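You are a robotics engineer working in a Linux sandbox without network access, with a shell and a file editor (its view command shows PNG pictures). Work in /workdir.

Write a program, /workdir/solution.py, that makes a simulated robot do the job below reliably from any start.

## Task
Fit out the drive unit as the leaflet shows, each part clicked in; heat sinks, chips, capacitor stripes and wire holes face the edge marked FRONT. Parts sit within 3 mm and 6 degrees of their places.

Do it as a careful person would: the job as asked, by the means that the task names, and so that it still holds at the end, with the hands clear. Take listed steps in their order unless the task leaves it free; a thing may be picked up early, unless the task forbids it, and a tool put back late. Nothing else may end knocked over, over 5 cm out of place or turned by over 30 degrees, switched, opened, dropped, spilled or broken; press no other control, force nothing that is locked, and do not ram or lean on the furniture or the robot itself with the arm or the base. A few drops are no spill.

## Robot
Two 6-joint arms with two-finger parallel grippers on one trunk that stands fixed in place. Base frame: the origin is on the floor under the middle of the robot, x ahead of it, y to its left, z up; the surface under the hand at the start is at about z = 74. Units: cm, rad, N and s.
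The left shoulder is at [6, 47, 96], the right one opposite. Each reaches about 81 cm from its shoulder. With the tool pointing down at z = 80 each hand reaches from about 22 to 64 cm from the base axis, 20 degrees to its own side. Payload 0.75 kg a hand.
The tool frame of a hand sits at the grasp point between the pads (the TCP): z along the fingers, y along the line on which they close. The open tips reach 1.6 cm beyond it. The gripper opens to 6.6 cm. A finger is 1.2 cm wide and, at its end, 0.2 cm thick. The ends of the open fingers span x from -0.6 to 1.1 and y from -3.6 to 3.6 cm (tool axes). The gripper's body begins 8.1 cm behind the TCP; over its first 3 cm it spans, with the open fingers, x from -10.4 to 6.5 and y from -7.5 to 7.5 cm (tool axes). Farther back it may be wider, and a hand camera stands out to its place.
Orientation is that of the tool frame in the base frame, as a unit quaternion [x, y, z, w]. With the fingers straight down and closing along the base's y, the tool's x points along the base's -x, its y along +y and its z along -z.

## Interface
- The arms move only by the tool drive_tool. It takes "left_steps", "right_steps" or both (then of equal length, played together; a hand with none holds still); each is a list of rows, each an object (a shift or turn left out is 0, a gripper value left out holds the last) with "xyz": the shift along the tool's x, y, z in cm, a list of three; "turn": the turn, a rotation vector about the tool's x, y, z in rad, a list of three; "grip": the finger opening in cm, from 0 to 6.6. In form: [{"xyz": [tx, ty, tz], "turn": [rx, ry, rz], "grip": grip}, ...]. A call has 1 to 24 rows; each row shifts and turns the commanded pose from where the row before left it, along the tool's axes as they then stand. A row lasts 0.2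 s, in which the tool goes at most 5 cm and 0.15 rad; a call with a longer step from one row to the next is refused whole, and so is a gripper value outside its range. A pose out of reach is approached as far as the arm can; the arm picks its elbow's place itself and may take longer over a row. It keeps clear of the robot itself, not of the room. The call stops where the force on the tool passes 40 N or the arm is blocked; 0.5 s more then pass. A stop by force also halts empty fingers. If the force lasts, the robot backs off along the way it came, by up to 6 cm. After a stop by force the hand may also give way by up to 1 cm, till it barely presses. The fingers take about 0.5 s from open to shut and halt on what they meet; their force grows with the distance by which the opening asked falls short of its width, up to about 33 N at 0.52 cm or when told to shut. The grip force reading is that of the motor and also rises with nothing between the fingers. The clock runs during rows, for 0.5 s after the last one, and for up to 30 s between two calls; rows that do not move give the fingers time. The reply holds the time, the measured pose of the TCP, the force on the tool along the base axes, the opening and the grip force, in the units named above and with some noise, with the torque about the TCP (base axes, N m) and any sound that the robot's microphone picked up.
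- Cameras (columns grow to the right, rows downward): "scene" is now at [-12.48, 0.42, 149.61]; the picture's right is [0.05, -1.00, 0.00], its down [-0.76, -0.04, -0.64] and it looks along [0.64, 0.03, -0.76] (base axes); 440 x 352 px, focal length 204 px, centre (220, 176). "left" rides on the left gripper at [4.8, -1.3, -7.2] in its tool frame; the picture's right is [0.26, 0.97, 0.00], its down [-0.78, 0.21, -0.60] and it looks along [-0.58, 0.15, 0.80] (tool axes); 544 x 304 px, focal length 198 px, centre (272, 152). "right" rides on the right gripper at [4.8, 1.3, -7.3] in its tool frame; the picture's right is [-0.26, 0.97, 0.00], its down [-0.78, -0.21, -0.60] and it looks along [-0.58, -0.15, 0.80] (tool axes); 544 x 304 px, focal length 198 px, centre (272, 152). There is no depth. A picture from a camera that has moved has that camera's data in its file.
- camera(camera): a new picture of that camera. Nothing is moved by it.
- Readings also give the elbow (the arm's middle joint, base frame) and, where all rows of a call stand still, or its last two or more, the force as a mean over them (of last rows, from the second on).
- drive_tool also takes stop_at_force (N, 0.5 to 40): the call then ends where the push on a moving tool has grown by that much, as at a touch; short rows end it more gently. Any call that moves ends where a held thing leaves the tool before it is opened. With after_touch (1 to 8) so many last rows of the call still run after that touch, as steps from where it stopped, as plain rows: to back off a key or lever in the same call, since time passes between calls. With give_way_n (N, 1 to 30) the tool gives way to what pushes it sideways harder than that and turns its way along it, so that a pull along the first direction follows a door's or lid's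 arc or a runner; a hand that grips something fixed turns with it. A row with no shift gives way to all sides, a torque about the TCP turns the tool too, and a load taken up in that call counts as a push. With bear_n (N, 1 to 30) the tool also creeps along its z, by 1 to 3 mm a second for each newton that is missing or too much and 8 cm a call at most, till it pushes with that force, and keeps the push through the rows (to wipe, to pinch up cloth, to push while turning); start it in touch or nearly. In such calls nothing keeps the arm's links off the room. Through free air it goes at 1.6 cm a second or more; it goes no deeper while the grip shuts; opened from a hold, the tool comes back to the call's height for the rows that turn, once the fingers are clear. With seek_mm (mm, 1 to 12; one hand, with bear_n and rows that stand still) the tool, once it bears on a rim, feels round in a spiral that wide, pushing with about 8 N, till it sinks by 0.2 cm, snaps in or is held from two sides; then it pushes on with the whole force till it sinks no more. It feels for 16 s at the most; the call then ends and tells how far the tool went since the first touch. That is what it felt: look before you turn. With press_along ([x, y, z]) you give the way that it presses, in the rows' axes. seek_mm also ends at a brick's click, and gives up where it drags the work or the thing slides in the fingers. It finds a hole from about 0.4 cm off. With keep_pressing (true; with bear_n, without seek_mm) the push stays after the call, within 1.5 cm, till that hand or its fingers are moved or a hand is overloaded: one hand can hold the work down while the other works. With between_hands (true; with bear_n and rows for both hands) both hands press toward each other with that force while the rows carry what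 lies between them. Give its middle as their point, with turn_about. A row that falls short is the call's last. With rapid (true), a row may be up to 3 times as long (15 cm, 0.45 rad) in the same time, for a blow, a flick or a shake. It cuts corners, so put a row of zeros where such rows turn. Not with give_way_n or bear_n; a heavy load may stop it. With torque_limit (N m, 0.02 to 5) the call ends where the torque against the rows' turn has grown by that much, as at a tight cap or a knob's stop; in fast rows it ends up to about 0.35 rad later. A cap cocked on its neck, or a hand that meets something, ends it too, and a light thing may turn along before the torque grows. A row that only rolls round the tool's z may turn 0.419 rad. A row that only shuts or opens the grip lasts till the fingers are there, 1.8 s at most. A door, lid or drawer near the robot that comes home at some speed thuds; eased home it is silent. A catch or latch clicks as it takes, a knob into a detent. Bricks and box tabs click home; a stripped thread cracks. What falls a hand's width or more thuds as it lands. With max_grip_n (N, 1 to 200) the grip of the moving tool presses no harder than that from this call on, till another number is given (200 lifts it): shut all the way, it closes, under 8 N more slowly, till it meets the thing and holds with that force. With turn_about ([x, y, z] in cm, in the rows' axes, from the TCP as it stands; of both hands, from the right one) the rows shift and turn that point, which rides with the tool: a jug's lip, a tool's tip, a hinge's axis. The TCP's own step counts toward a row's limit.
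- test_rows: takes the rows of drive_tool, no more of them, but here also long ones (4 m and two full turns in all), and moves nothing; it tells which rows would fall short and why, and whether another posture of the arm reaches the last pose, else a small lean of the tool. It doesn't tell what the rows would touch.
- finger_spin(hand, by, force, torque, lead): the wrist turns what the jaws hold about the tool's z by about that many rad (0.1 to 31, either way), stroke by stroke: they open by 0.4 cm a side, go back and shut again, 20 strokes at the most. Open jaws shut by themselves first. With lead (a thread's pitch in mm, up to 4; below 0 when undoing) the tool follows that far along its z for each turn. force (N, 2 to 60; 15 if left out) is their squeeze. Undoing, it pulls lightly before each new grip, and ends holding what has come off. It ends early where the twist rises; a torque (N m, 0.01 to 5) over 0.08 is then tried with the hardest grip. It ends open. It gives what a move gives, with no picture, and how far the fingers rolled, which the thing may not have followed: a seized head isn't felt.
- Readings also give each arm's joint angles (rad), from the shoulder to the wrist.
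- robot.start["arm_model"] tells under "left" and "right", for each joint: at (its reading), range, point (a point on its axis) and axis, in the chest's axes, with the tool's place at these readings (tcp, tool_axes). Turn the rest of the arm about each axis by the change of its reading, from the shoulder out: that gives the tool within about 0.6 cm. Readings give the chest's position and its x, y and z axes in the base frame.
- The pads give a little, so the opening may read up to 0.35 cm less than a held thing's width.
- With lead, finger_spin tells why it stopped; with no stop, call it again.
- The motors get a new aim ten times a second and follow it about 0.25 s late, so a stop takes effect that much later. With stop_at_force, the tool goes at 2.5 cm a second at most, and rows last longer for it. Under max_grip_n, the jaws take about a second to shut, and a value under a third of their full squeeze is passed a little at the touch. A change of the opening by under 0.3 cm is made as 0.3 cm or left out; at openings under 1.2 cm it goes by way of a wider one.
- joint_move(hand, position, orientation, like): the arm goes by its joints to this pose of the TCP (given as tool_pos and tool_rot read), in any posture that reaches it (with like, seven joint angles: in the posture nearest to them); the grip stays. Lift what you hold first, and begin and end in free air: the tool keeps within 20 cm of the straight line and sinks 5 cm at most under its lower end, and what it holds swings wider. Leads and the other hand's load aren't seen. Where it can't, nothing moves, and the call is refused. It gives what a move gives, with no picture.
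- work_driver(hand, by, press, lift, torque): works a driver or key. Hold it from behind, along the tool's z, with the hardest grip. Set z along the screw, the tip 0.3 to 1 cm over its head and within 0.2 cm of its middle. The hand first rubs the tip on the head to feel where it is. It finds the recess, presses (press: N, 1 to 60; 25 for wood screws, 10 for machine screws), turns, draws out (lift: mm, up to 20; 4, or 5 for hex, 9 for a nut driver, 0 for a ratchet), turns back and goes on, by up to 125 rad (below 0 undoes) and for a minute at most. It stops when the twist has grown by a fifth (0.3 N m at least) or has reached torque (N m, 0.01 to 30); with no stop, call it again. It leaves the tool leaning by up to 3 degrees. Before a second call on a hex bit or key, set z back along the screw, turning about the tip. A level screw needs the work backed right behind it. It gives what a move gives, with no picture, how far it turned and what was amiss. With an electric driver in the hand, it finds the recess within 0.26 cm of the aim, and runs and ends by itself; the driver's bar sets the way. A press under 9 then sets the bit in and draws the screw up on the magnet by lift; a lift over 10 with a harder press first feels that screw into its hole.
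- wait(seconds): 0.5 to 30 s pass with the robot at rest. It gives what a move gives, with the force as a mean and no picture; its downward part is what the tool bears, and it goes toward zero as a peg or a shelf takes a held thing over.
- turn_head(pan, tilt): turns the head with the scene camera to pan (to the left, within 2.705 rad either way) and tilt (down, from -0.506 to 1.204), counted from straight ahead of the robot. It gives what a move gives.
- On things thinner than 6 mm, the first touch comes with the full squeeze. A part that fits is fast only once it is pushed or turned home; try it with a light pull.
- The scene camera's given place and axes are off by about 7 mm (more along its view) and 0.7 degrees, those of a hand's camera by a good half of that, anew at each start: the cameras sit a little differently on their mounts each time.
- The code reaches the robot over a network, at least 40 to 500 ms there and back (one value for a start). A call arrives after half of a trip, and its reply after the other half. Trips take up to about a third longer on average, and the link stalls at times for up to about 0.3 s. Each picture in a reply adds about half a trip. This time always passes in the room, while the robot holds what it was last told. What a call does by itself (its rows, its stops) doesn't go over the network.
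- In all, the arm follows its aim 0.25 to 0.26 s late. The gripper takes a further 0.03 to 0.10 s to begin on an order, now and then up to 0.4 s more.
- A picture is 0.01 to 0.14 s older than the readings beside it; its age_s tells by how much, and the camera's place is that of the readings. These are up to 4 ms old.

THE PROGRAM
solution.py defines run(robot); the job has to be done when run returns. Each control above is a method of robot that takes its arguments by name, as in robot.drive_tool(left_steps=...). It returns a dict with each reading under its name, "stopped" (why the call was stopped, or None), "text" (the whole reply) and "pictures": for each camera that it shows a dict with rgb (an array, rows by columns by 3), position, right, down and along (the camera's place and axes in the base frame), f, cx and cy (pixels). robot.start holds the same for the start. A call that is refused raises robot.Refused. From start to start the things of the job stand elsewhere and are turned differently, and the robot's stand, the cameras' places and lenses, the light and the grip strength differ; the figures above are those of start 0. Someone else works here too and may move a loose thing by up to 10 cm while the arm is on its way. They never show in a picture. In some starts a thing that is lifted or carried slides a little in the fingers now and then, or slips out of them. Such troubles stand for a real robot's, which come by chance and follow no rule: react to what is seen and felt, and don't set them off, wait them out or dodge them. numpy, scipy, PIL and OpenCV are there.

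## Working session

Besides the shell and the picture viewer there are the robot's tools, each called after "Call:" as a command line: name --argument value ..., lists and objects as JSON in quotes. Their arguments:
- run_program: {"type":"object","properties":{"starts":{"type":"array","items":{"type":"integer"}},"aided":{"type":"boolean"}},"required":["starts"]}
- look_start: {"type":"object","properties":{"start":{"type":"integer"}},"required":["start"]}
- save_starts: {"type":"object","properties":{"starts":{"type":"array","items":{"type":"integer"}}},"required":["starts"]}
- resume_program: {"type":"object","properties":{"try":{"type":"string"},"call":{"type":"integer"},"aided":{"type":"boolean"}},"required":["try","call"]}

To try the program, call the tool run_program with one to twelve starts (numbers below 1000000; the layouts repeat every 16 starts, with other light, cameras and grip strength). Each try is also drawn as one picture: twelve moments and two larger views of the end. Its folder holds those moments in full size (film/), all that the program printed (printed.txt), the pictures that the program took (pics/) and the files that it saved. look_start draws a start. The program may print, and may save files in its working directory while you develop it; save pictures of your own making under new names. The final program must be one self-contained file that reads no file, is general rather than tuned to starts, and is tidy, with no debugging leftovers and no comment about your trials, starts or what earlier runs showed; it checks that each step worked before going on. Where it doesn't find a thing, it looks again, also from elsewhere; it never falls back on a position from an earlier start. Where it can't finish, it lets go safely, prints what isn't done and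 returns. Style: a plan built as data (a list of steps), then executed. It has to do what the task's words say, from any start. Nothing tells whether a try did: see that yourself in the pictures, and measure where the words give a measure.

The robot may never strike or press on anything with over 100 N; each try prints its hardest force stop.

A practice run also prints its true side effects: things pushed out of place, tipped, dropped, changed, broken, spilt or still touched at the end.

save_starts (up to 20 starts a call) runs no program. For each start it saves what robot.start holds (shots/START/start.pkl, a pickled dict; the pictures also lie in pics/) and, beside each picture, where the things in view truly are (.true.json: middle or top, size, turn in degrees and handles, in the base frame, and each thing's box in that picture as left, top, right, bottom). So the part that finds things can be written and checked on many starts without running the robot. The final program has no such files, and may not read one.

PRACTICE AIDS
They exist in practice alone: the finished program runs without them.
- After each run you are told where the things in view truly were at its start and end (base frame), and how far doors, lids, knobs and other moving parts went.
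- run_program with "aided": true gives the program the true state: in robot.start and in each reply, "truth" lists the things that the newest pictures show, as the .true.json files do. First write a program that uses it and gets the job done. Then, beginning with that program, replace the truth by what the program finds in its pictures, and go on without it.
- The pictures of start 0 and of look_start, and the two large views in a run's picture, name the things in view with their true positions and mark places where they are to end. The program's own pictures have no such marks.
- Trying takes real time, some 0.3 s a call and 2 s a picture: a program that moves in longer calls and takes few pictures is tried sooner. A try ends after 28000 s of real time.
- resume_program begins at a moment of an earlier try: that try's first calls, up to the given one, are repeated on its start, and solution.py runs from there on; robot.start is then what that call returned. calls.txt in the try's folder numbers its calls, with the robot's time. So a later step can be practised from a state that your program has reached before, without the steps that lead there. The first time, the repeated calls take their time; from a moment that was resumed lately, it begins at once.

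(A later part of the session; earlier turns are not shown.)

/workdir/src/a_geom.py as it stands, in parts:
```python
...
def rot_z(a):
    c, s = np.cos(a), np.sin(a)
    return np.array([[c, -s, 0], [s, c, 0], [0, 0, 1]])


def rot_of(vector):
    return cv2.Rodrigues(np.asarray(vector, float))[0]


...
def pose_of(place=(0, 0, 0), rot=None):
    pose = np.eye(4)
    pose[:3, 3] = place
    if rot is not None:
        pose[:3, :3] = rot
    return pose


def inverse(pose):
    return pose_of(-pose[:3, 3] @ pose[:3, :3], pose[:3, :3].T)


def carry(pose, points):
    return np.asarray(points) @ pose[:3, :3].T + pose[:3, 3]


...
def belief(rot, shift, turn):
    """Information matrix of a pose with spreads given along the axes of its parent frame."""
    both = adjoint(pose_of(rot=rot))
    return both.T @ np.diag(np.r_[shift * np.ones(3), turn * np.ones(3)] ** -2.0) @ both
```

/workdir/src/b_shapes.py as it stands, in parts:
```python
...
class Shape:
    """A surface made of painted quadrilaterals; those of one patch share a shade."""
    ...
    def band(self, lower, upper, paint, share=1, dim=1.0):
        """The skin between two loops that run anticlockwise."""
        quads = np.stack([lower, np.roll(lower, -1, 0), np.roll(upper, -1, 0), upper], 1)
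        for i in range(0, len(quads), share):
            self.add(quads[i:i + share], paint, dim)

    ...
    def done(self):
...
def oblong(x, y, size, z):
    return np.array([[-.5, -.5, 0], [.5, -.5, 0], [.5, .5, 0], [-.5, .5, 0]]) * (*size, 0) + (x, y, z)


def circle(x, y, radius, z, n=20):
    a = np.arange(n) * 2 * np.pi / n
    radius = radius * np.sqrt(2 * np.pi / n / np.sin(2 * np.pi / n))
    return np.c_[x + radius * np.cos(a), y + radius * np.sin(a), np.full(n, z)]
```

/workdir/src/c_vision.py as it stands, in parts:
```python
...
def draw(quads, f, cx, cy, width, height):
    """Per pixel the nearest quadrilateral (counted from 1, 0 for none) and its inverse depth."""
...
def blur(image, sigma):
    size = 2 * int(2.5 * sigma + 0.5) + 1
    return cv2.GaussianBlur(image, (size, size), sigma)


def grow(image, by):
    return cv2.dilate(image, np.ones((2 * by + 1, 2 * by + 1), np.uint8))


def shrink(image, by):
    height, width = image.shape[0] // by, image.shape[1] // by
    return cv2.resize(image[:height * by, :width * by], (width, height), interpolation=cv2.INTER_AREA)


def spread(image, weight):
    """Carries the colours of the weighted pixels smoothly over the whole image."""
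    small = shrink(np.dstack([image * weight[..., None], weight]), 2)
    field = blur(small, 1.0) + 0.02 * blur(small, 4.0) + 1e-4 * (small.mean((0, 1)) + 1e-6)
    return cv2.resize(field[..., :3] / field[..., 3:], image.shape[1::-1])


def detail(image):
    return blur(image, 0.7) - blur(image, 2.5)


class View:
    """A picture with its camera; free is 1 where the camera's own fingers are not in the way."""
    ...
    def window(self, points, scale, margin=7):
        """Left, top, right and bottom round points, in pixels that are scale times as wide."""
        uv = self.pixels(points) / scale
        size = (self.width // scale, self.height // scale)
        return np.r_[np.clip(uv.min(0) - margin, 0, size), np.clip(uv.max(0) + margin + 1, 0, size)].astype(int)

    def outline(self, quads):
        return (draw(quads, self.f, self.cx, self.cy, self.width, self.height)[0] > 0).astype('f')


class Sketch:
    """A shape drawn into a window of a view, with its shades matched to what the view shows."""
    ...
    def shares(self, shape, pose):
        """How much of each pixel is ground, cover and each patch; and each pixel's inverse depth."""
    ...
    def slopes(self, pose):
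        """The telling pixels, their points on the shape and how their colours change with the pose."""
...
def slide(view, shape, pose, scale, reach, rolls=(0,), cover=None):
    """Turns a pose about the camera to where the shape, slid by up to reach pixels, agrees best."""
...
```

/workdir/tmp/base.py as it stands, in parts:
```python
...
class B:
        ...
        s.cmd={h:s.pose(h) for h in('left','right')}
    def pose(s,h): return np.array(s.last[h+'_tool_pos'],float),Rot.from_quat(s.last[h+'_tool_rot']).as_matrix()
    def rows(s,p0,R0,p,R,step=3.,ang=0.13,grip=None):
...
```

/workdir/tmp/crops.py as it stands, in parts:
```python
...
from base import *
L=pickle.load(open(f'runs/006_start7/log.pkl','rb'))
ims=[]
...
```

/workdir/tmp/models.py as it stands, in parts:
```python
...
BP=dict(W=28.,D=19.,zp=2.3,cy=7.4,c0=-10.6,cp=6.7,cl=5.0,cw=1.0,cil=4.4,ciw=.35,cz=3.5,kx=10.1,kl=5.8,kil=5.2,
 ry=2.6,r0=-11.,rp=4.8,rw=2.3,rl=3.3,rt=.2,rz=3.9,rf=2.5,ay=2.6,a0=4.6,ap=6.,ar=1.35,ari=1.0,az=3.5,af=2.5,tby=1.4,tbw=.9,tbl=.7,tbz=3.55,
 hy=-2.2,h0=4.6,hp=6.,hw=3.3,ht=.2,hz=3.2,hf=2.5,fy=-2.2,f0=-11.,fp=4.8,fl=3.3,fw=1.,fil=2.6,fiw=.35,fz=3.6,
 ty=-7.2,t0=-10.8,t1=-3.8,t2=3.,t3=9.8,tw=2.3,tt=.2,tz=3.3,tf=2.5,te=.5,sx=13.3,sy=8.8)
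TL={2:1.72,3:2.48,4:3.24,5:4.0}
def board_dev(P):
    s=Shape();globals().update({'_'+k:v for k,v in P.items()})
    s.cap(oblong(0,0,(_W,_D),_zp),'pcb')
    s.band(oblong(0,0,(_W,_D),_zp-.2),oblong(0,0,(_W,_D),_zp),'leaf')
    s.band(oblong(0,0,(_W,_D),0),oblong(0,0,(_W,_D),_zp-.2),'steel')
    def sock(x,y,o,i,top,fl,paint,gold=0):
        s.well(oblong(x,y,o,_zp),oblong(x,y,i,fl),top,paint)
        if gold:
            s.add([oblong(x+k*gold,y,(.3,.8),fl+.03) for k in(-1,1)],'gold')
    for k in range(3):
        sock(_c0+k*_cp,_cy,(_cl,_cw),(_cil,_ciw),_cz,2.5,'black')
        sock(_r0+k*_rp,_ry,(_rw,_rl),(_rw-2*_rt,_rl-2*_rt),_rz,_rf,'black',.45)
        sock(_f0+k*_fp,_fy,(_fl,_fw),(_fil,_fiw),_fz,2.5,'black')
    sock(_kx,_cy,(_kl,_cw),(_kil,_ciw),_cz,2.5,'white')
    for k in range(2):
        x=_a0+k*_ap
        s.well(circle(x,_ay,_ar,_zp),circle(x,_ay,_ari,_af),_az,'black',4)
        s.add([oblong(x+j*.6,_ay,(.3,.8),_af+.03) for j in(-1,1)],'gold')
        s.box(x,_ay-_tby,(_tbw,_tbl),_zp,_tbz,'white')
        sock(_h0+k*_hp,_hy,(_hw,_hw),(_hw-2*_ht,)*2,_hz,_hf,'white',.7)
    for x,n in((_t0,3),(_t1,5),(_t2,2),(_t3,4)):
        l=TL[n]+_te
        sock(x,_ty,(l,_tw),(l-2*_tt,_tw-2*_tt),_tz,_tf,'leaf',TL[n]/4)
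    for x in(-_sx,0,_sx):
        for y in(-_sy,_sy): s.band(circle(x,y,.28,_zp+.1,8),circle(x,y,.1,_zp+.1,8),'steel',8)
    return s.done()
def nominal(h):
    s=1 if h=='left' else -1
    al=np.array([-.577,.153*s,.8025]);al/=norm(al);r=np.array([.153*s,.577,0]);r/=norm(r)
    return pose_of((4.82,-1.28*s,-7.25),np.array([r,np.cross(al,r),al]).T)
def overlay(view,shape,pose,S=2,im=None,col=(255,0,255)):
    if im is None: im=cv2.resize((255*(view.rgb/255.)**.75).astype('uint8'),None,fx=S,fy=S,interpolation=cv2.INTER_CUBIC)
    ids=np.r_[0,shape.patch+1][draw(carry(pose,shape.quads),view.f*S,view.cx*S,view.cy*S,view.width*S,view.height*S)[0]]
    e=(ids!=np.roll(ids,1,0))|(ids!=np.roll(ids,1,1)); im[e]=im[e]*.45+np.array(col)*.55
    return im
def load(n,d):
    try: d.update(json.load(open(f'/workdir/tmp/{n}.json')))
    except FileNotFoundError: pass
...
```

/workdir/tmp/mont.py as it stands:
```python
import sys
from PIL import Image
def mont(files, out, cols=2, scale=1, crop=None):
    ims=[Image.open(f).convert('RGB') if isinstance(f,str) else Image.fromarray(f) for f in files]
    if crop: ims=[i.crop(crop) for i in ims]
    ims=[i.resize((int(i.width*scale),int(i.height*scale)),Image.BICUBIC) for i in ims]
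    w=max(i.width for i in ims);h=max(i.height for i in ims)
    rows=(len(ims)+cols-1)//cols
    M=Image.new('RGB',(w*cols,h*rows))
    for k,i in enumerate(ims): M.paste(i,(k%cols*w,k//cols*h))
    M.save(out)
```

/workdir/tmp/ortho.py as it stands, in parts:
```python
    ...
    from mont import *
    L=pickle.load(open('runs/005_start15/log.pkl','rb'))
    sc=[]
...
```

View /workdir/tmp/a.png

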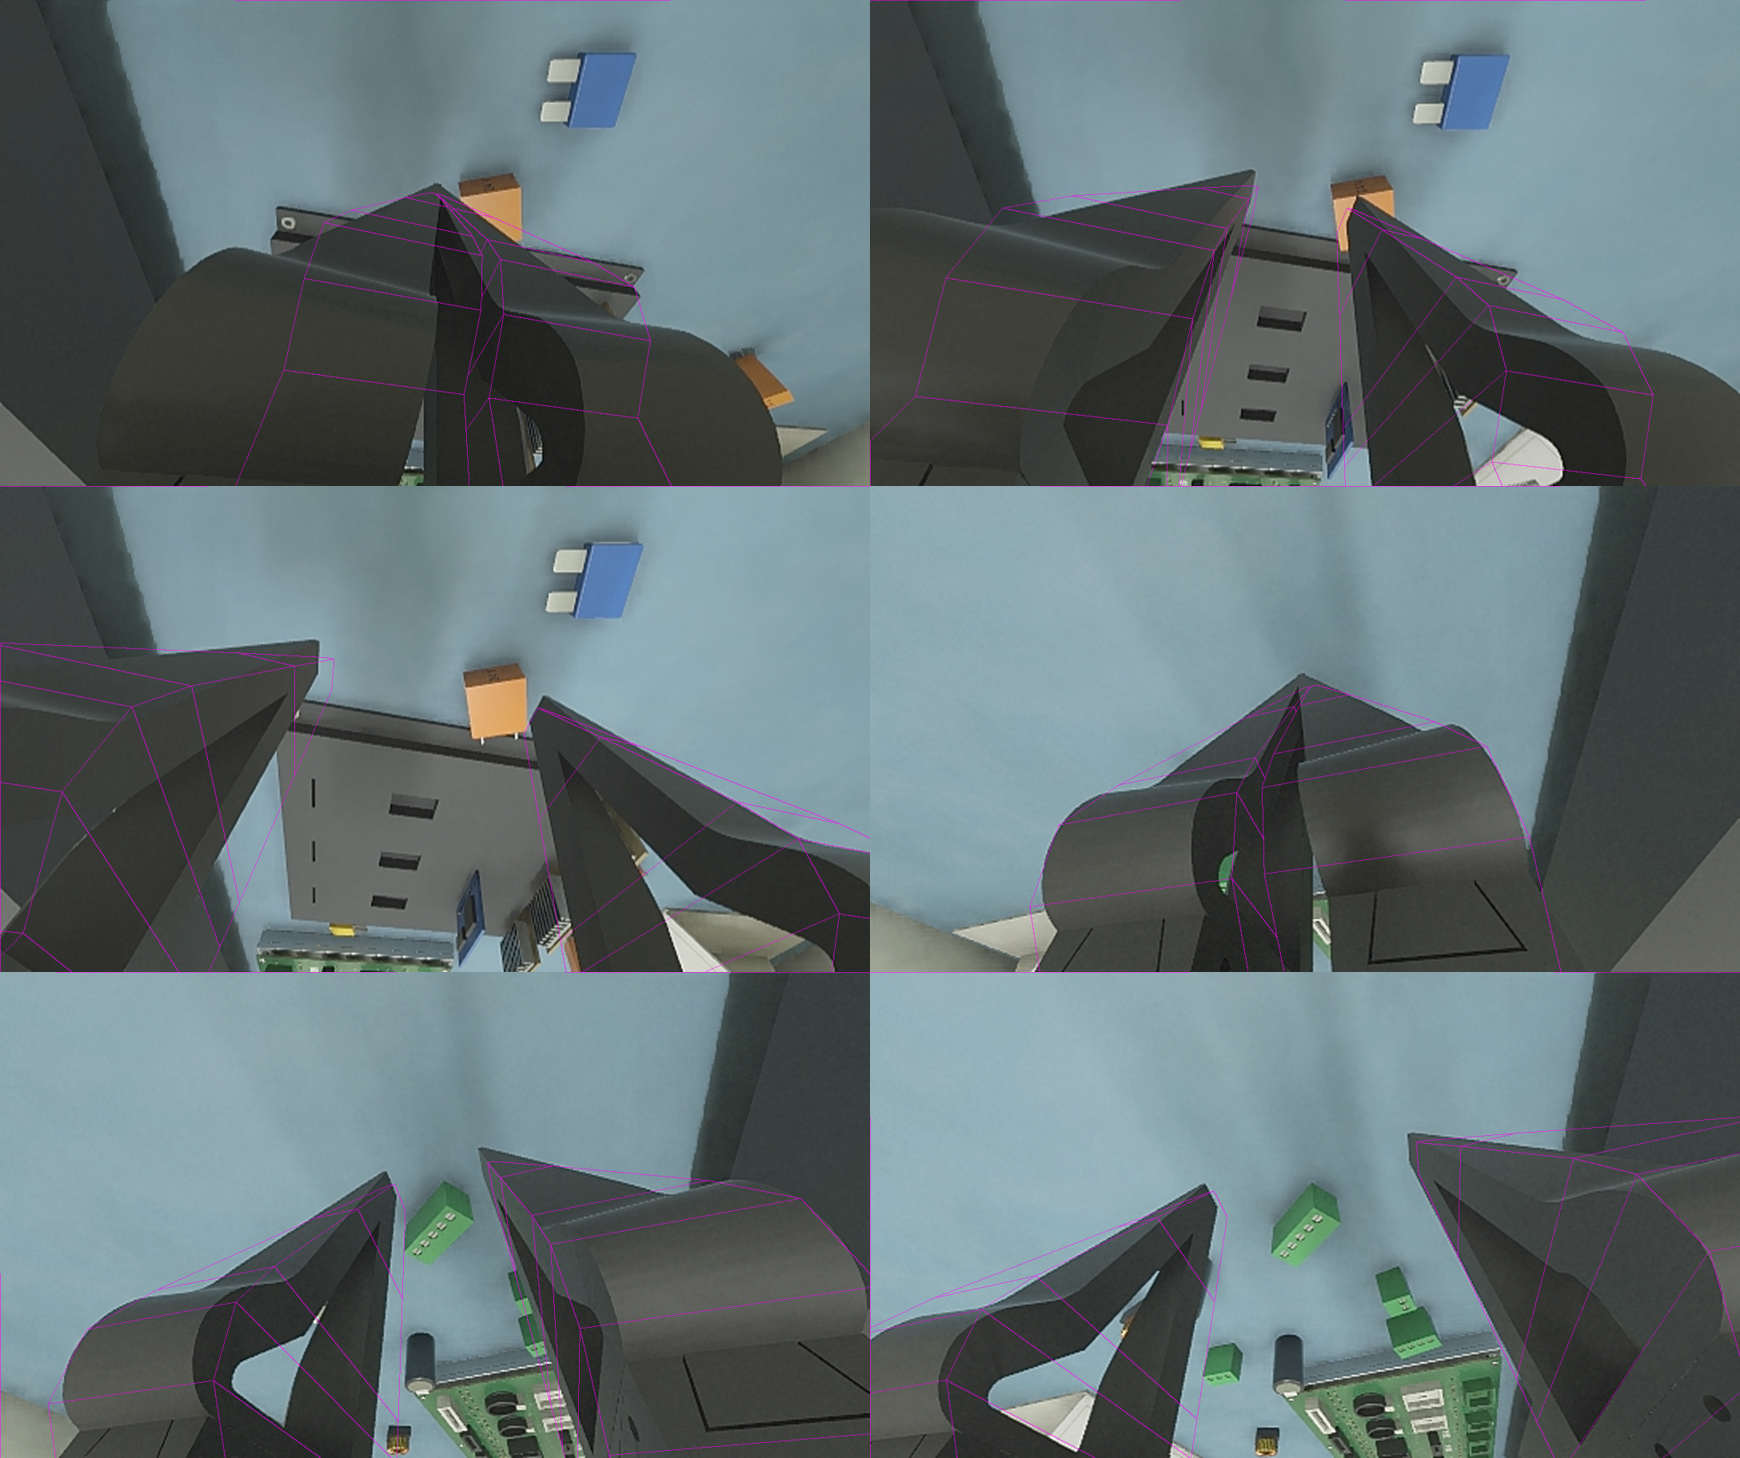

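```bash
cd /workdir; python3 - <<'E'
import re
s=open('tmp/models.py').read()
a=s.index('FP=dict');b=s.index('BP=dict')
s=s[:a]+'''FZ=[1.6,-1.,-2.4,-3.2,-4.,-4.6,-5.2,-5.7,-6.2,-6.8,-9]
FP=dict(xl0=-.3,xl1=-1.6,yi0=0.02,yi1=.2,yo0=.2,yo1=1.75,yo2=2.2)
FP.update({f'xh{i}':x for i,x in enumerate([.7,1.55,2.,2.3,2.9,3.2,3.25,3.05,2.6,2.,2.])})
def finger_dev(P,gap):
    s=Shape()
    yi=lambda z:P['yi0']+(P['yi1']-P['yi0'])*(1.6-z)/7.6
    xl=lambda z:P['xl0']+(P['xl1']-P['xl0'])*(1.6-z)/7.6
    yo=lambda z:min(P['yo0']+(P['yo1']-P['yo0'])*(1.6-z)/4.8,P['yo2'])
    for sg in(1,-1):
        L=[oblong((xl(z)+P[f'xh{i}'])/2,sg*(gap/2+(yi(z)+yo(z))/2),(P[f'xh{i}']-xl(z),yo(z)-yi(z)),z) for i,z in enumerate(FZ)]
        for a,b in zip(L,L[1:]): s.band(b,a,'finger')
        s.cap(L[0],'finger')
    return s.done()
'''+s[b:]
open('tmp/models.py','w').write(s)
E
cat > tmp/fitfinger.py <<'E'
exec(open('tmp/models.py').read())
from scipy import ndimage as ndi
from scipy.optimize import least_squares
D={};ex={}
for r in ['005_start15','005_start1','005_start12','005_start5','006_start7']:
    for l in pickle.load(open(f'runs/{r}/log.pkl','rb')):
        h=l['cam']
        if h=='scene':continue
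        g=round(l['last'][h+'_finger_gap'],1)
        if g not in(0,1.5,3,4.5,6.6) or (r[2]=='6' and h=='left'):continue
        a=blur(l['pic']['rgb'].astype('f'),.6)
        m=(a.max(2)>125)|((a.max(2)-a.min(2)>24)&(a.max(2)>80))
        D.setdefault((r,h,g),[]).append(m);ex[r,h,g]=l
M={}
for k,ms in D.items():
    m=np.mean(ms,0)<.2
    m=ndi.binary_opening(m);lab,n=ndi.label(~m)
    for i in range(1,n+1):
        ys,xs=np.nonzero(lab==i)
        if ys.min()>100 and ys.max()<300 and xs.min()>0 and xs.max()<543: m[lab==i]=True
    M[k]=m.astype('f')
cams=sorted({k[:2] for k in M});keys=[k for k in FP];p0=np.array([FP[k] for k in keys]);p=p0.copy()
X_={c:np.zeros(6) for c in cams}
W=np.ones((152,272),'f');W[130:]=.3;W[:90,70:200]=2.5
for sg in(8,8,5,5,3,3,2,2,1.2,1.2,1.2,1.2):
    n=len(p)+6*len(cams);H=np.zeros((n,n));G=np.zeros(n);cost=0
    shapes={g:[finger_dev(dict(zip(keys,p+.03*e)),g).quads for e in np.vstack([np.zeros(len(p)),np.eye(len(p))])] for g in(0,1.5,3,4.5,6.6)}
    for k,m in M.items():
        def R(q,x): return blur(shrink((draw(carry(inverse(pose_of(x[:3])@nominal(k[1])@pose_of(rot=rot_of(x[3:]))),q),198.5,272,152,544,304)[0]>0).astype('f'),2),sg)
        x=X_[k[:2]];S=shapes[k[2]];r0=R(S[0],x);r=(blur(shrink(m,2),sg)-r0)
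        J=[(R(q,x)-r0)/.03 for q in S[1:]]+[(R(S[0],x+e*d)-r0)/d for e,d in zip(np.eye(6),[.03]*3+[.004]*3)]
        J=np.array(J).reshape(len(J),-1);w=(W/(1+(r/.3)**2)).ravel()
        ix=np.r_[:len(p),len(p)+6*cams.index(k[:2])+np.arange(6)]
        H[np.ix_(ix,ix)]+=(J*w)@J.T;G[ix]+=(J*w)@r.ravel();cost+=(w*r.ravel()**2).sum()
    sig=np.r_[np.full(len(p),.4),np.tile([.3]*3+[.005]*3,len(cams))];cur=np.r_[p-p0,np.concatenate([X_[c] for c in cams])]
    d=np.linalg.solve(H+np.diag(sig**-2)*3,G-cur/sig**2*3);p+=d[:len(p)]
    for i,c in enumerate(cams):X_[c]=X_[c]+d[len(p)+6*i:][:6]
print(cost);FP=dict(zip(keys,p.round(3).tolist()));print(FP);json.dump(FP,open('tmp/FP.json','w'))
MT={c:pose_of(x[:3])@nominal(c[1])@pose_of(rot=rot_of(x[3:])) for c,x in X_.items()}
for c in cams:print(c,X_[c][:3],X_[c][3:]/DEG)
pickle.dump(MT,open('tmp/mounts.pkl','wb'))
mont([overlay(View(ex[k]['pic']),finger_dev(FP,k[2]),inverse(MT[k[:2]])) for k in list(M)[1::8]],'tmp/a.png',2,.7)
E
time python3 tmp/fitfinger.py
```

```text
4273.3887
{'xl0': 0.685, 'xl1': -1.845, 'yi0': -0.014, 'yi1': 0.664, 'yo0': 0.134, 'yo1': 2.069, 'yo2': 2.465, 'xh0': 1.635, 'xh1': 2.205, 'xh2': 2.504, 'xh3': 2.678, 'xh4': 2.818, 'xh5': 3.517, 'xh6': 3.646, 'xh7': 3.407, 'xh8': 2.851, 'xh9': 2.991, 'xh10': 1.982}
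('005_start1', 'left') [1.182 0.409 0.066] [-0.006  0.385  0.141]
('005_start1', 'right') [ 0.649  0.11  -0.318] [-0.018  0.158  0.353]
('005_start12', 'left') [ 0.991  0.27  -0.101] [ 0.174 -0.102 -0.234]
('005_start12', 'right') [ 1.144 -0.247 -0.434] [-0.059 -0.108  0.455]
('005_start15', 'left') [ 0.903 -0.541 -0.273] [-0.147 -0.645  0.095]
('005_start15', 'right') [ 0.968  0.229 -0.268] [ 0.206  0.202 -0.133]
('005_start5', 'left') [0.631 0.515 0.48 ] [ 0.041 -0.143  0.286]
('005_start5', 'right') [ 0.549 -0.236  0.426] [0.021 0.47  0.248]
('006_start7', 'right') [ 1.141  0.002 -0.25 ] [ 0.433 -0.166  0.151]
real	0m36.841s
user	0m35.541s
sys	0m0.445s
```

View /workdir/tmp/a.png

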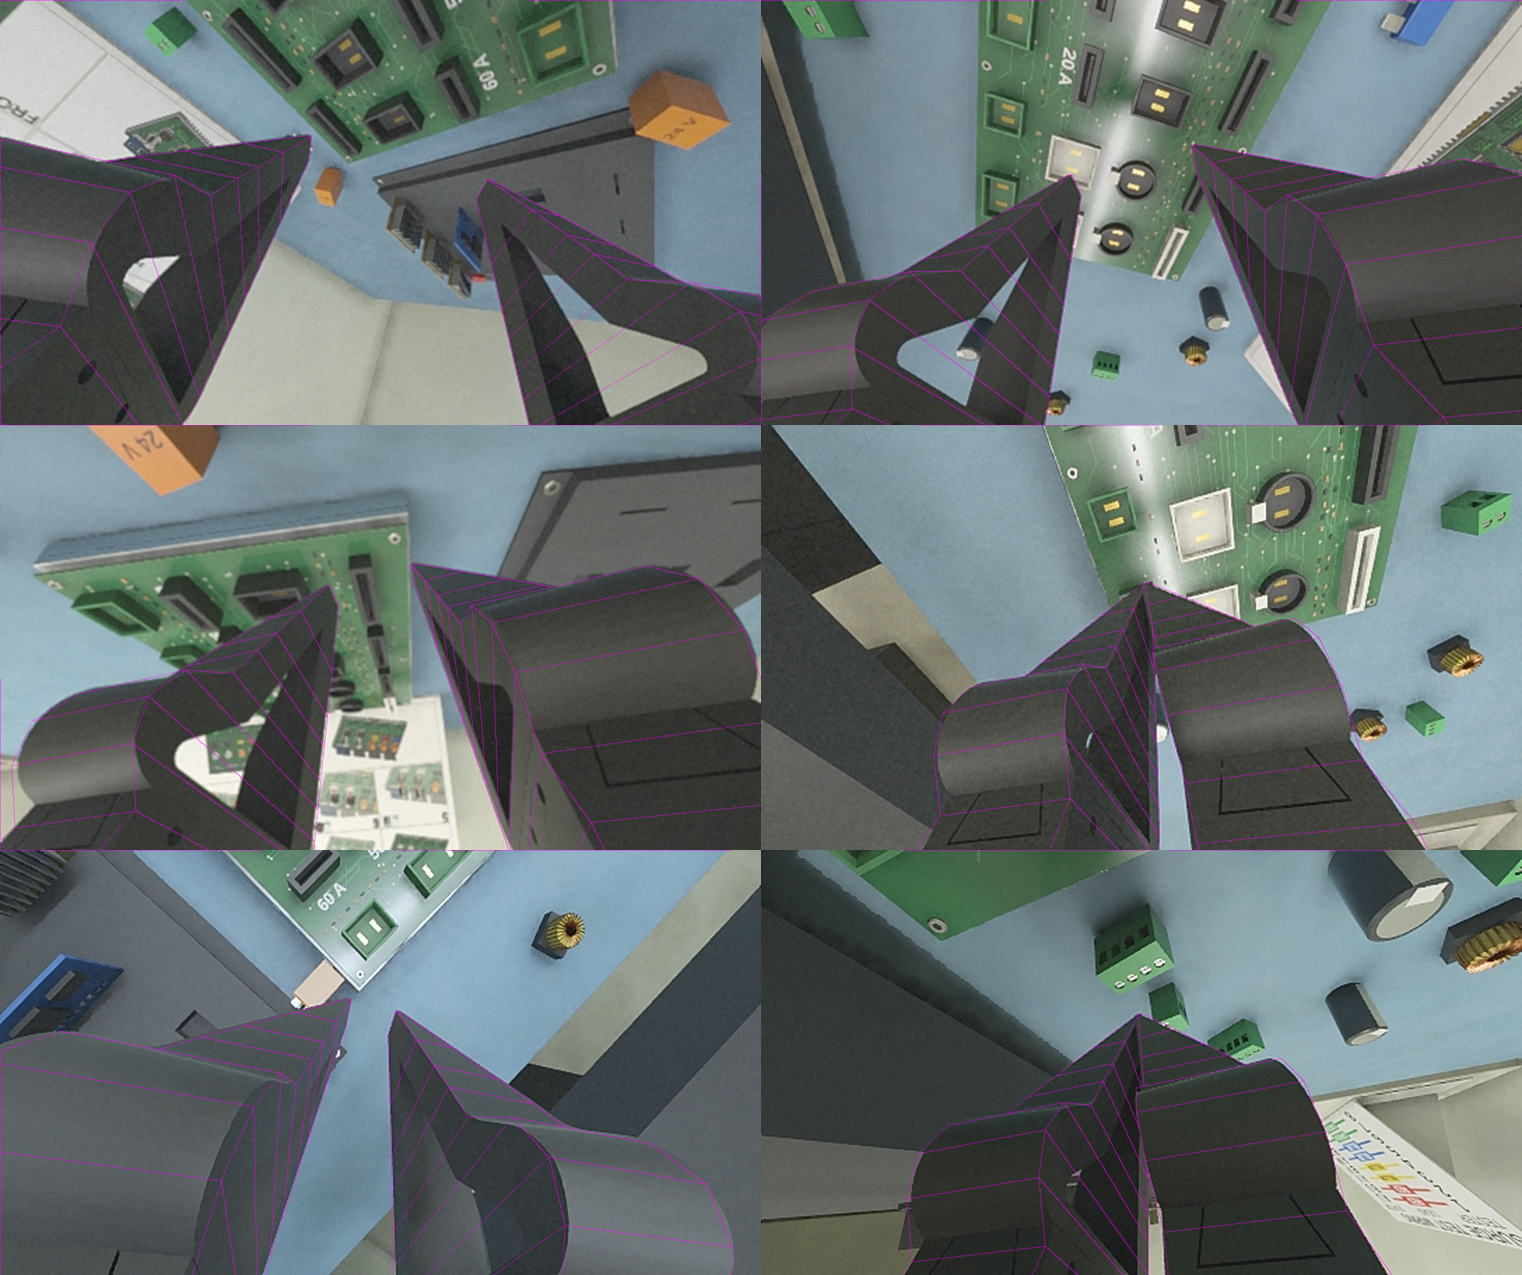

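```bash
cd /workdir; python3 - <<'E'
import json,pickle
F=json.load(open('tmp/FP.json'))
for k in F:
    if k[0]=='x':F[k]=round(F[k]-.9,3)
json.dump(F,open('tmp/FP.json','w'))
M=pickle.load(open('tmp/mounts.pkl','rb'))
for m in M.values(): m[0,3]-=.9
pickle.dump(M,open('tmp/mounts.pkl','wb'))
E
cat >> tmp/models.py <<'E'
MT=pickle.load(open('/workdir/tmp/mounts.pkl','rb'))
def mkview(r,l):
    v=View(l['pic']);h=l['cam'];M=MT.get((r,h),nominal(h))
    v.free=1-grow(v.outline(carry(inverse(M),finger_dev(FP,l['last'][h+'_finger_gap']).quads)),2)
    v.tool=pose_of(l['last'][h+'_tool_pos'],Rotation.from_quat(l['last'][h+'_tool_rot']).as_matrix())
    v.read=v.pose;v.pose=v.tool@M;v.mount=M;v.hand=h;v.run=r;v.l={k:x for k,x in l.items() if k!='pic'}
    return v
def bundle(items,make,P,keys,scale,prior,d=.04,sig=.3):
    """items: [view,pose,cover]; refines P in place"""
    S=[make(P)]+[make({**P,k:P[k]+d}) for k in keys];n=len(keys);H=np.zeros((n,n));G=np.zeros(n)
    for v,T,cov in items:
        sk=Sketch(v,S[0],T,scale,v.window(carry(T,S[0].corners),scale),cov)
        vv,uu,pts,sl=sk.slopes(T)
        if len(uu)<50:continue
        col=sk.colours.copy();isg=np.array([1,1]+[p=='pcb' for p in S[0].paints],'f')
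        sh0=sk.shares(S[0],T)[0];ispcb=isg.copy();ispcb[:2]=0;isout=isg*0;isout[0]=1
        fl=[spread(sk.seen,(grow(1-(sh0@a).reshape(sk.free.shape),1)<.01)*sk.free) for a in(isout,ispcb)]
        C=np.c_[col,isout,ispcb].astype('f')
        def img(sh):
            a=(sh@C).reshape(*sk.free.shape,5)
            return detail(blur(a[...,:3]+a[...,3:4]*fl[0]+a[...,4:]*fl[1],.55))[vv,uu]
        i0=img(sh0)
        J=np.concatenate([-sl,np.stack([(img(sk.shares(s,T)[0])-i0)/d for s in S[1:]],-1)],-1)
        r=detail(sk.seen)-sk.model;w=np.repeat(.15/(25+cv2.blur((r*r).sum(2),(5,5))[vv,uu]),3)
        J=J.reshape(-1,n+6).astype(float);A=(J*w[:,None]).T@J;b=(J*w[:,None]).T@r[vv,uu].ravel()
        K=A[6:,:6]@np.linalg.inv(A[:6,:6]+prior);H+=A[6:,6:]-K@A[:6,6:];G+=b[6:]-K@b[:6]
    dd=np.linalg.solve(H+np.eye(n)/sig**2,G)*1.4
    for k,x in zip(keys,dd):P[k]=round(float(P[k]+np.clip(x,-.2,.2)),3)
    return dict(zip(keys,np.sqrt(np.diag(np.linalg.inv(H+np.eye(n)/sig**2))).round(3))),np.abs(dd).max()
E
cat > tmp/fitboard.py <<'E'
exec(open('tmp/models.py').read())
V=[]
for r in ['005_start15','005_start1','005_start12','005_start5']:
    for l in pickle.load(open(f'runs/{r}/log.pkl','rb')):
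        v=mkview(r,l);bd=[t for t in l['truth'] if t['name']=='drive unit'][0]
        v.board=pose_of((*bd['centre'][:2],74),rot_z(bd['yaw']*DEG));v.T=None;v.match=0;V.append(v)
PR=belief(np.eye(3),1.5,.06)
def init(v,S):
    T=inverse(v.pose)@v.board
    sc,T=slide(v,S,T,4,45,(-.05,0,.05));F=Fit(v,S,T,(4,4,2,2),PR);v.T,v.match,v.sc=F.pose,F.match,sc
if __name__=='__main__':
    S=board_dev(BP);print(len(S.quads));t=time.time()
    V=V[::3]
    for v in V:init(v,S)
    print(time.time()-t,np.percentile([v.match for v in V],[10,50,90]))
    keys=list(BP)
    keys=[k for k in keys if k not in('W','zp')]
    for it in range(7):
        good=sorted(V,key=lambda v:-v.match)[:35]
        s,m=bundle([(v,v.T,None) for v in good],board_dev,BP,[k for k in keys if it>3 or k not in('rt','ht','tt','ciw','fiw','rf','af','hf','tf')],4 if it<3 else 2,PR,d=.08);S=board_dev(BP)
        for v in V:
            F=Fit(v,S,v.T,(4,2),PR);v.T,v.match=F.pose,F.match
        print(it,time.time()-t,m,np.percentile([v.match for v in V],[10,50,90]))
    print(BP);json.dump(BP,open('tmp/BP.json','w'))
    mont([overlay(v,S,v.T,3)[:600] for v in good[2:30:7]],'tmp/a.png',1,.8)
E
time python3 tmp/fitboard.py
```

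```text
437
6.0447468757629395 [0.578 0.671 0.746]
0 11.82456111907959 0.42714757673076303 [0.625 0.751 0.815]
1 17.679859399795532 0.29496949219466584 [0.654 0.773 0.831]
2 23.5465886592865 0.1427006007442208 [0.68  0.778 0.84 ]
3 33.050344467163086 0.22909855375122876 [0.688 0.802 0.862]
4 43.50523900985718 0.20019406341126417 [0.709 0.817 0.879]
5 54.32583713531494 0.12088178362581163 [0.719 0.823 0.881]
6 65.52096796035767 0.06468805556882662 [0.718 0.827 0.883]
{'W': 28.0, 'D': 19.498, 'zp': 2.3, 'cy': 7.315, 'c0': -10.05, 'cp': 6.661, 'cl': 5.047, 'cw': 1.255, 'cil': 4.339, 'ciw': 0.47, 'cz': 3.451, 'kx': 10.243, 'kl': 5.867, 'kil': 5.133, 'ry': 2.282, 'r0': -11.053, 'rp': 4.843, 'rw': 2.388, 'rl': 3.362, 'rt': 0.22, 'rz': 4.01, 'rf': 2.636, 'ay': 2.469, 'a0': 4.59, 'ap': 5.871, 'ar': 1.552, 'ari': 1.297, 'az': 3.396, 'af': 2.652, 'tby': 1.687, 'tbw': 0.943, 'tbl': 0.782, 'tbz': 3.573, 'hy': -2.383, 'h0': 4.596, 'hp': 5.868, 'hw': 3.432, 'ht': 0.246, 'hz': 3.41, 'hf': 2.723, 'fy': -2.473, 'f0': -11.056, 'fp': 4.853, 'fl': 3.378, 'fw': 1.193, 'fil': 2.745, 'fiw': 0.517, 'fz': 4.002, 'ty': -7.279, 't0': -10.862, 't1': -3.96, 't2': 2.618, 't3': 9.159, 'tw': 2.42, 'tt': 0.228, 'tz': 3.687, 'tf': 2.886, 'te': 0.624, 'sx': 13.403, 'sy': 9.199}
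real	1m9.185s
user	1m6.932s
sys	0m0.748s
```

View /workdir/tmp/a.png

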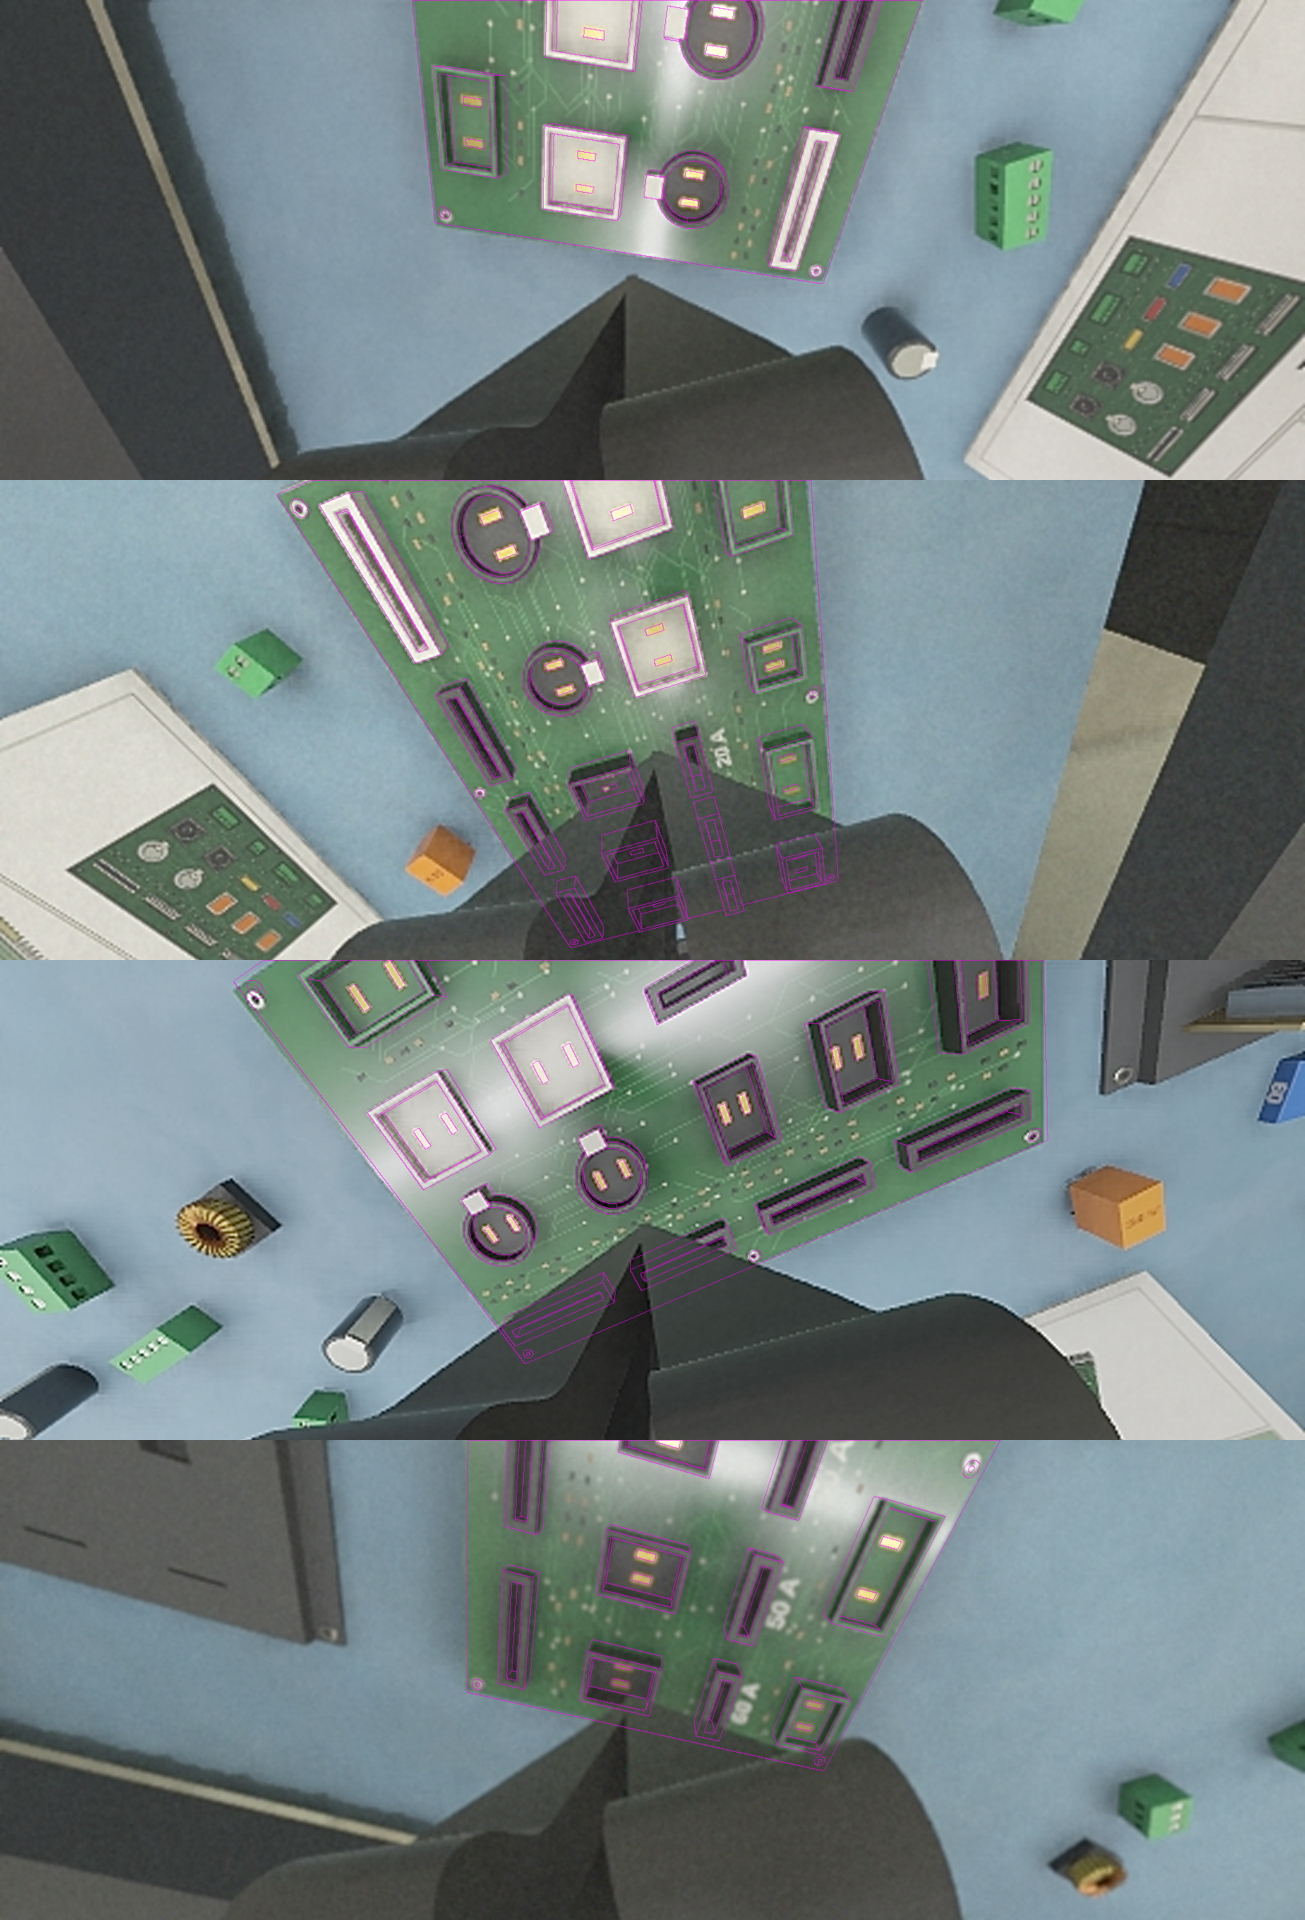

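```bash
cd /workdir; python3 - <<'E'
import json
s=open('tmp/models.py').read()
s=s.replace("s.band(oblong(0,0,(_W,_D),0),oblong(0,0,(_W,_D),_zp-.2),'steel')","s.band(oblong(0,0,(_W+_we,_D+_we),_zs),oblong(0,0,(_W+_we,_D+_we),_zp-.2),'steel');s.band(oblong(0,0,(_W+_we,_D+_we),_zp-.2),oblong(0,0,(_W-.2,_D-.2),_zp-.2),'steel')")
s=s.replace("sx=13.3,sy=8.8)","sx=13.3,sy=8.8,we=.05,zs=1.5,gw=.3,gl=.8,g1=.45,g2=.6,g3=.7,g4=1.,sr=.28,sz=.1)")
s=s.replace("(.3,.8)","(_gw,_gl)").replace("'black',.45)","'black',_g1)").replace("j*.6","j*_g2").replace("'white',.7)","'white',_g3)").replace("TL[n]/4)","_g4*TL[n]/4)").replace("circle(x,y,.28,_zp+.1,8),circle(x,y,.1,_zp+.1,8)","circle(x,y,_sr,_zp+_sz,8),circle(x,y,.1,_zp+_sz,8)")
open('tmp/models.py','w').write(s)
P=json.load(open('tmp/BP.json'))
for k in 'zp cz rz rf az af tbz hz hf fz tz tf'.split():P[k]-=.1
json.dump(P,open('tmp/BP.json','w'))
E
cat > tmp/fitboard2.py <<'E'
__name__='x'
exec(open('tmp/fitboard.py').read())
S=board_dev(BP);t=time.time()
for v in V:init(v,S)
keys=[k for k in BP if k not in('W','zp')]
good=sum([sorted([v for v in V if (v.run,v.hand)==c],key=lambda v:-v.match)[:18:2] for c in MT],[])
for it in range(6):
    for v in good:
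        F=Fit(v,S,v.T,(1,),PR);v.T,v.match=F.pose,F.match
    s,m=bundle([(v,v.T,None) for v in good],board_dev,BP,keys,1,PR,d=.03);S=board_dev(BP)
    print(it,time.time()-t,m,np.percentile([v.match for v in good],[10,50,90]))
print(BP);json.dump(BP,open('tmp/BP.json','w'))
t=time.time()
for v in V:
    F=Fit(v,S,v.T,(2,1,1),PR);v.T,v.match,v.info=F.pose,F.match,F.info
print((time.time()-t)/len(V),np.percentile([v.match for v in V],[1,3,10,50,90]))
pickle.dump([dict(run=v.run,hand=v.hand,T=v.T,match=v.match,info=v.info,tool=v.tool,read=v.read,mount=v.mount,board=v.board,l=v.l) for v in V],open('tmp/poses.pkl','wb'))
E
time python3 tmp/fitboard2.py
```

```text
0 72.24827671051025 0.0430047357479257 [0.661 0.725 0.795]
1 126.2138786315918 0.023687961281341513 [0.661 0.729 0.796]
2 179.2333059310913 0.011586488290334691 [0.653 0.73  0.798]
3 231.9002001285553 0.020322619630072362 [0.654 0.735 0.796]
4 282.2950077056885 0.015304600644692053 [0.652 0.735 0.794]
5 334.53445625305176 0.01385127009670495 [0.655 0.731 0.797]
{'W': 28.0, 'D': 19.548, 'zp': 2.1999999999999997, 'cy': 7.354, 'c0': -10.076, 'cp': 6.691, 'cl': 5.016, 'cw': 1.218, 'cil': 4.397, 'ciw': 0.554, 'cz': 3.333, 'kx': 10.277, 'kl': 5.874, 'kil': 5.181, 'ry': 2.287, 'r0': -11.09, 'rp': 4.874, 'rw': 2.403, 'rl': 3.372, 'rt': 0.185, 'rz': 3.909, 'rf': 2.533, 'ay': 2.467, 'a0': 4.622, 'ap': 5.868, 'ar': 1.521, 'ari': 1.327, 'az': 3.328, 'af': 2.566, 'tby': 1.684, 'tbw': 0.97, 'tbl': 0.796, 'tbz': 3.465, 'hy': -2.397, 'h0': 4.63, 'hp': 5.863, 'hw': 3.473, 'ht': 0.284, 'hz': 3.315, 'hf': 2.717, 'fy': -2.476, 'f0': -11.082, 'fp': 4.87, 'fl': 3.404, 'fw': 1.178, 'fil': 2.783, 'fiw': 0.533, 'fz': 3.91, 'ty': -7.278, 't0': -10.882, 't1': -3.97, 't2': 2.613, 't3': 9.188, 'tw': 2.431, 'tt': 0.211, 'tz': 3.624, 'tf': 2.83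, 'te': 0.626, 'sx': 13.395, 'sy': 9.231, 'we': 0.093, 'zs': 1.42, 'gw': 0.343, 'gl': 0.851, 'g1': 0.465, 'g2': 0.634, 'g3': 0.708, 'g4': 1.023, 'sr': 0.256, 'sz': 0.126}
0.09620714088280996 [0.439 0.525 0.61  0.701 0.785]
real	5m59.792s
user	5m52.400s
sys	0m2.134s
```

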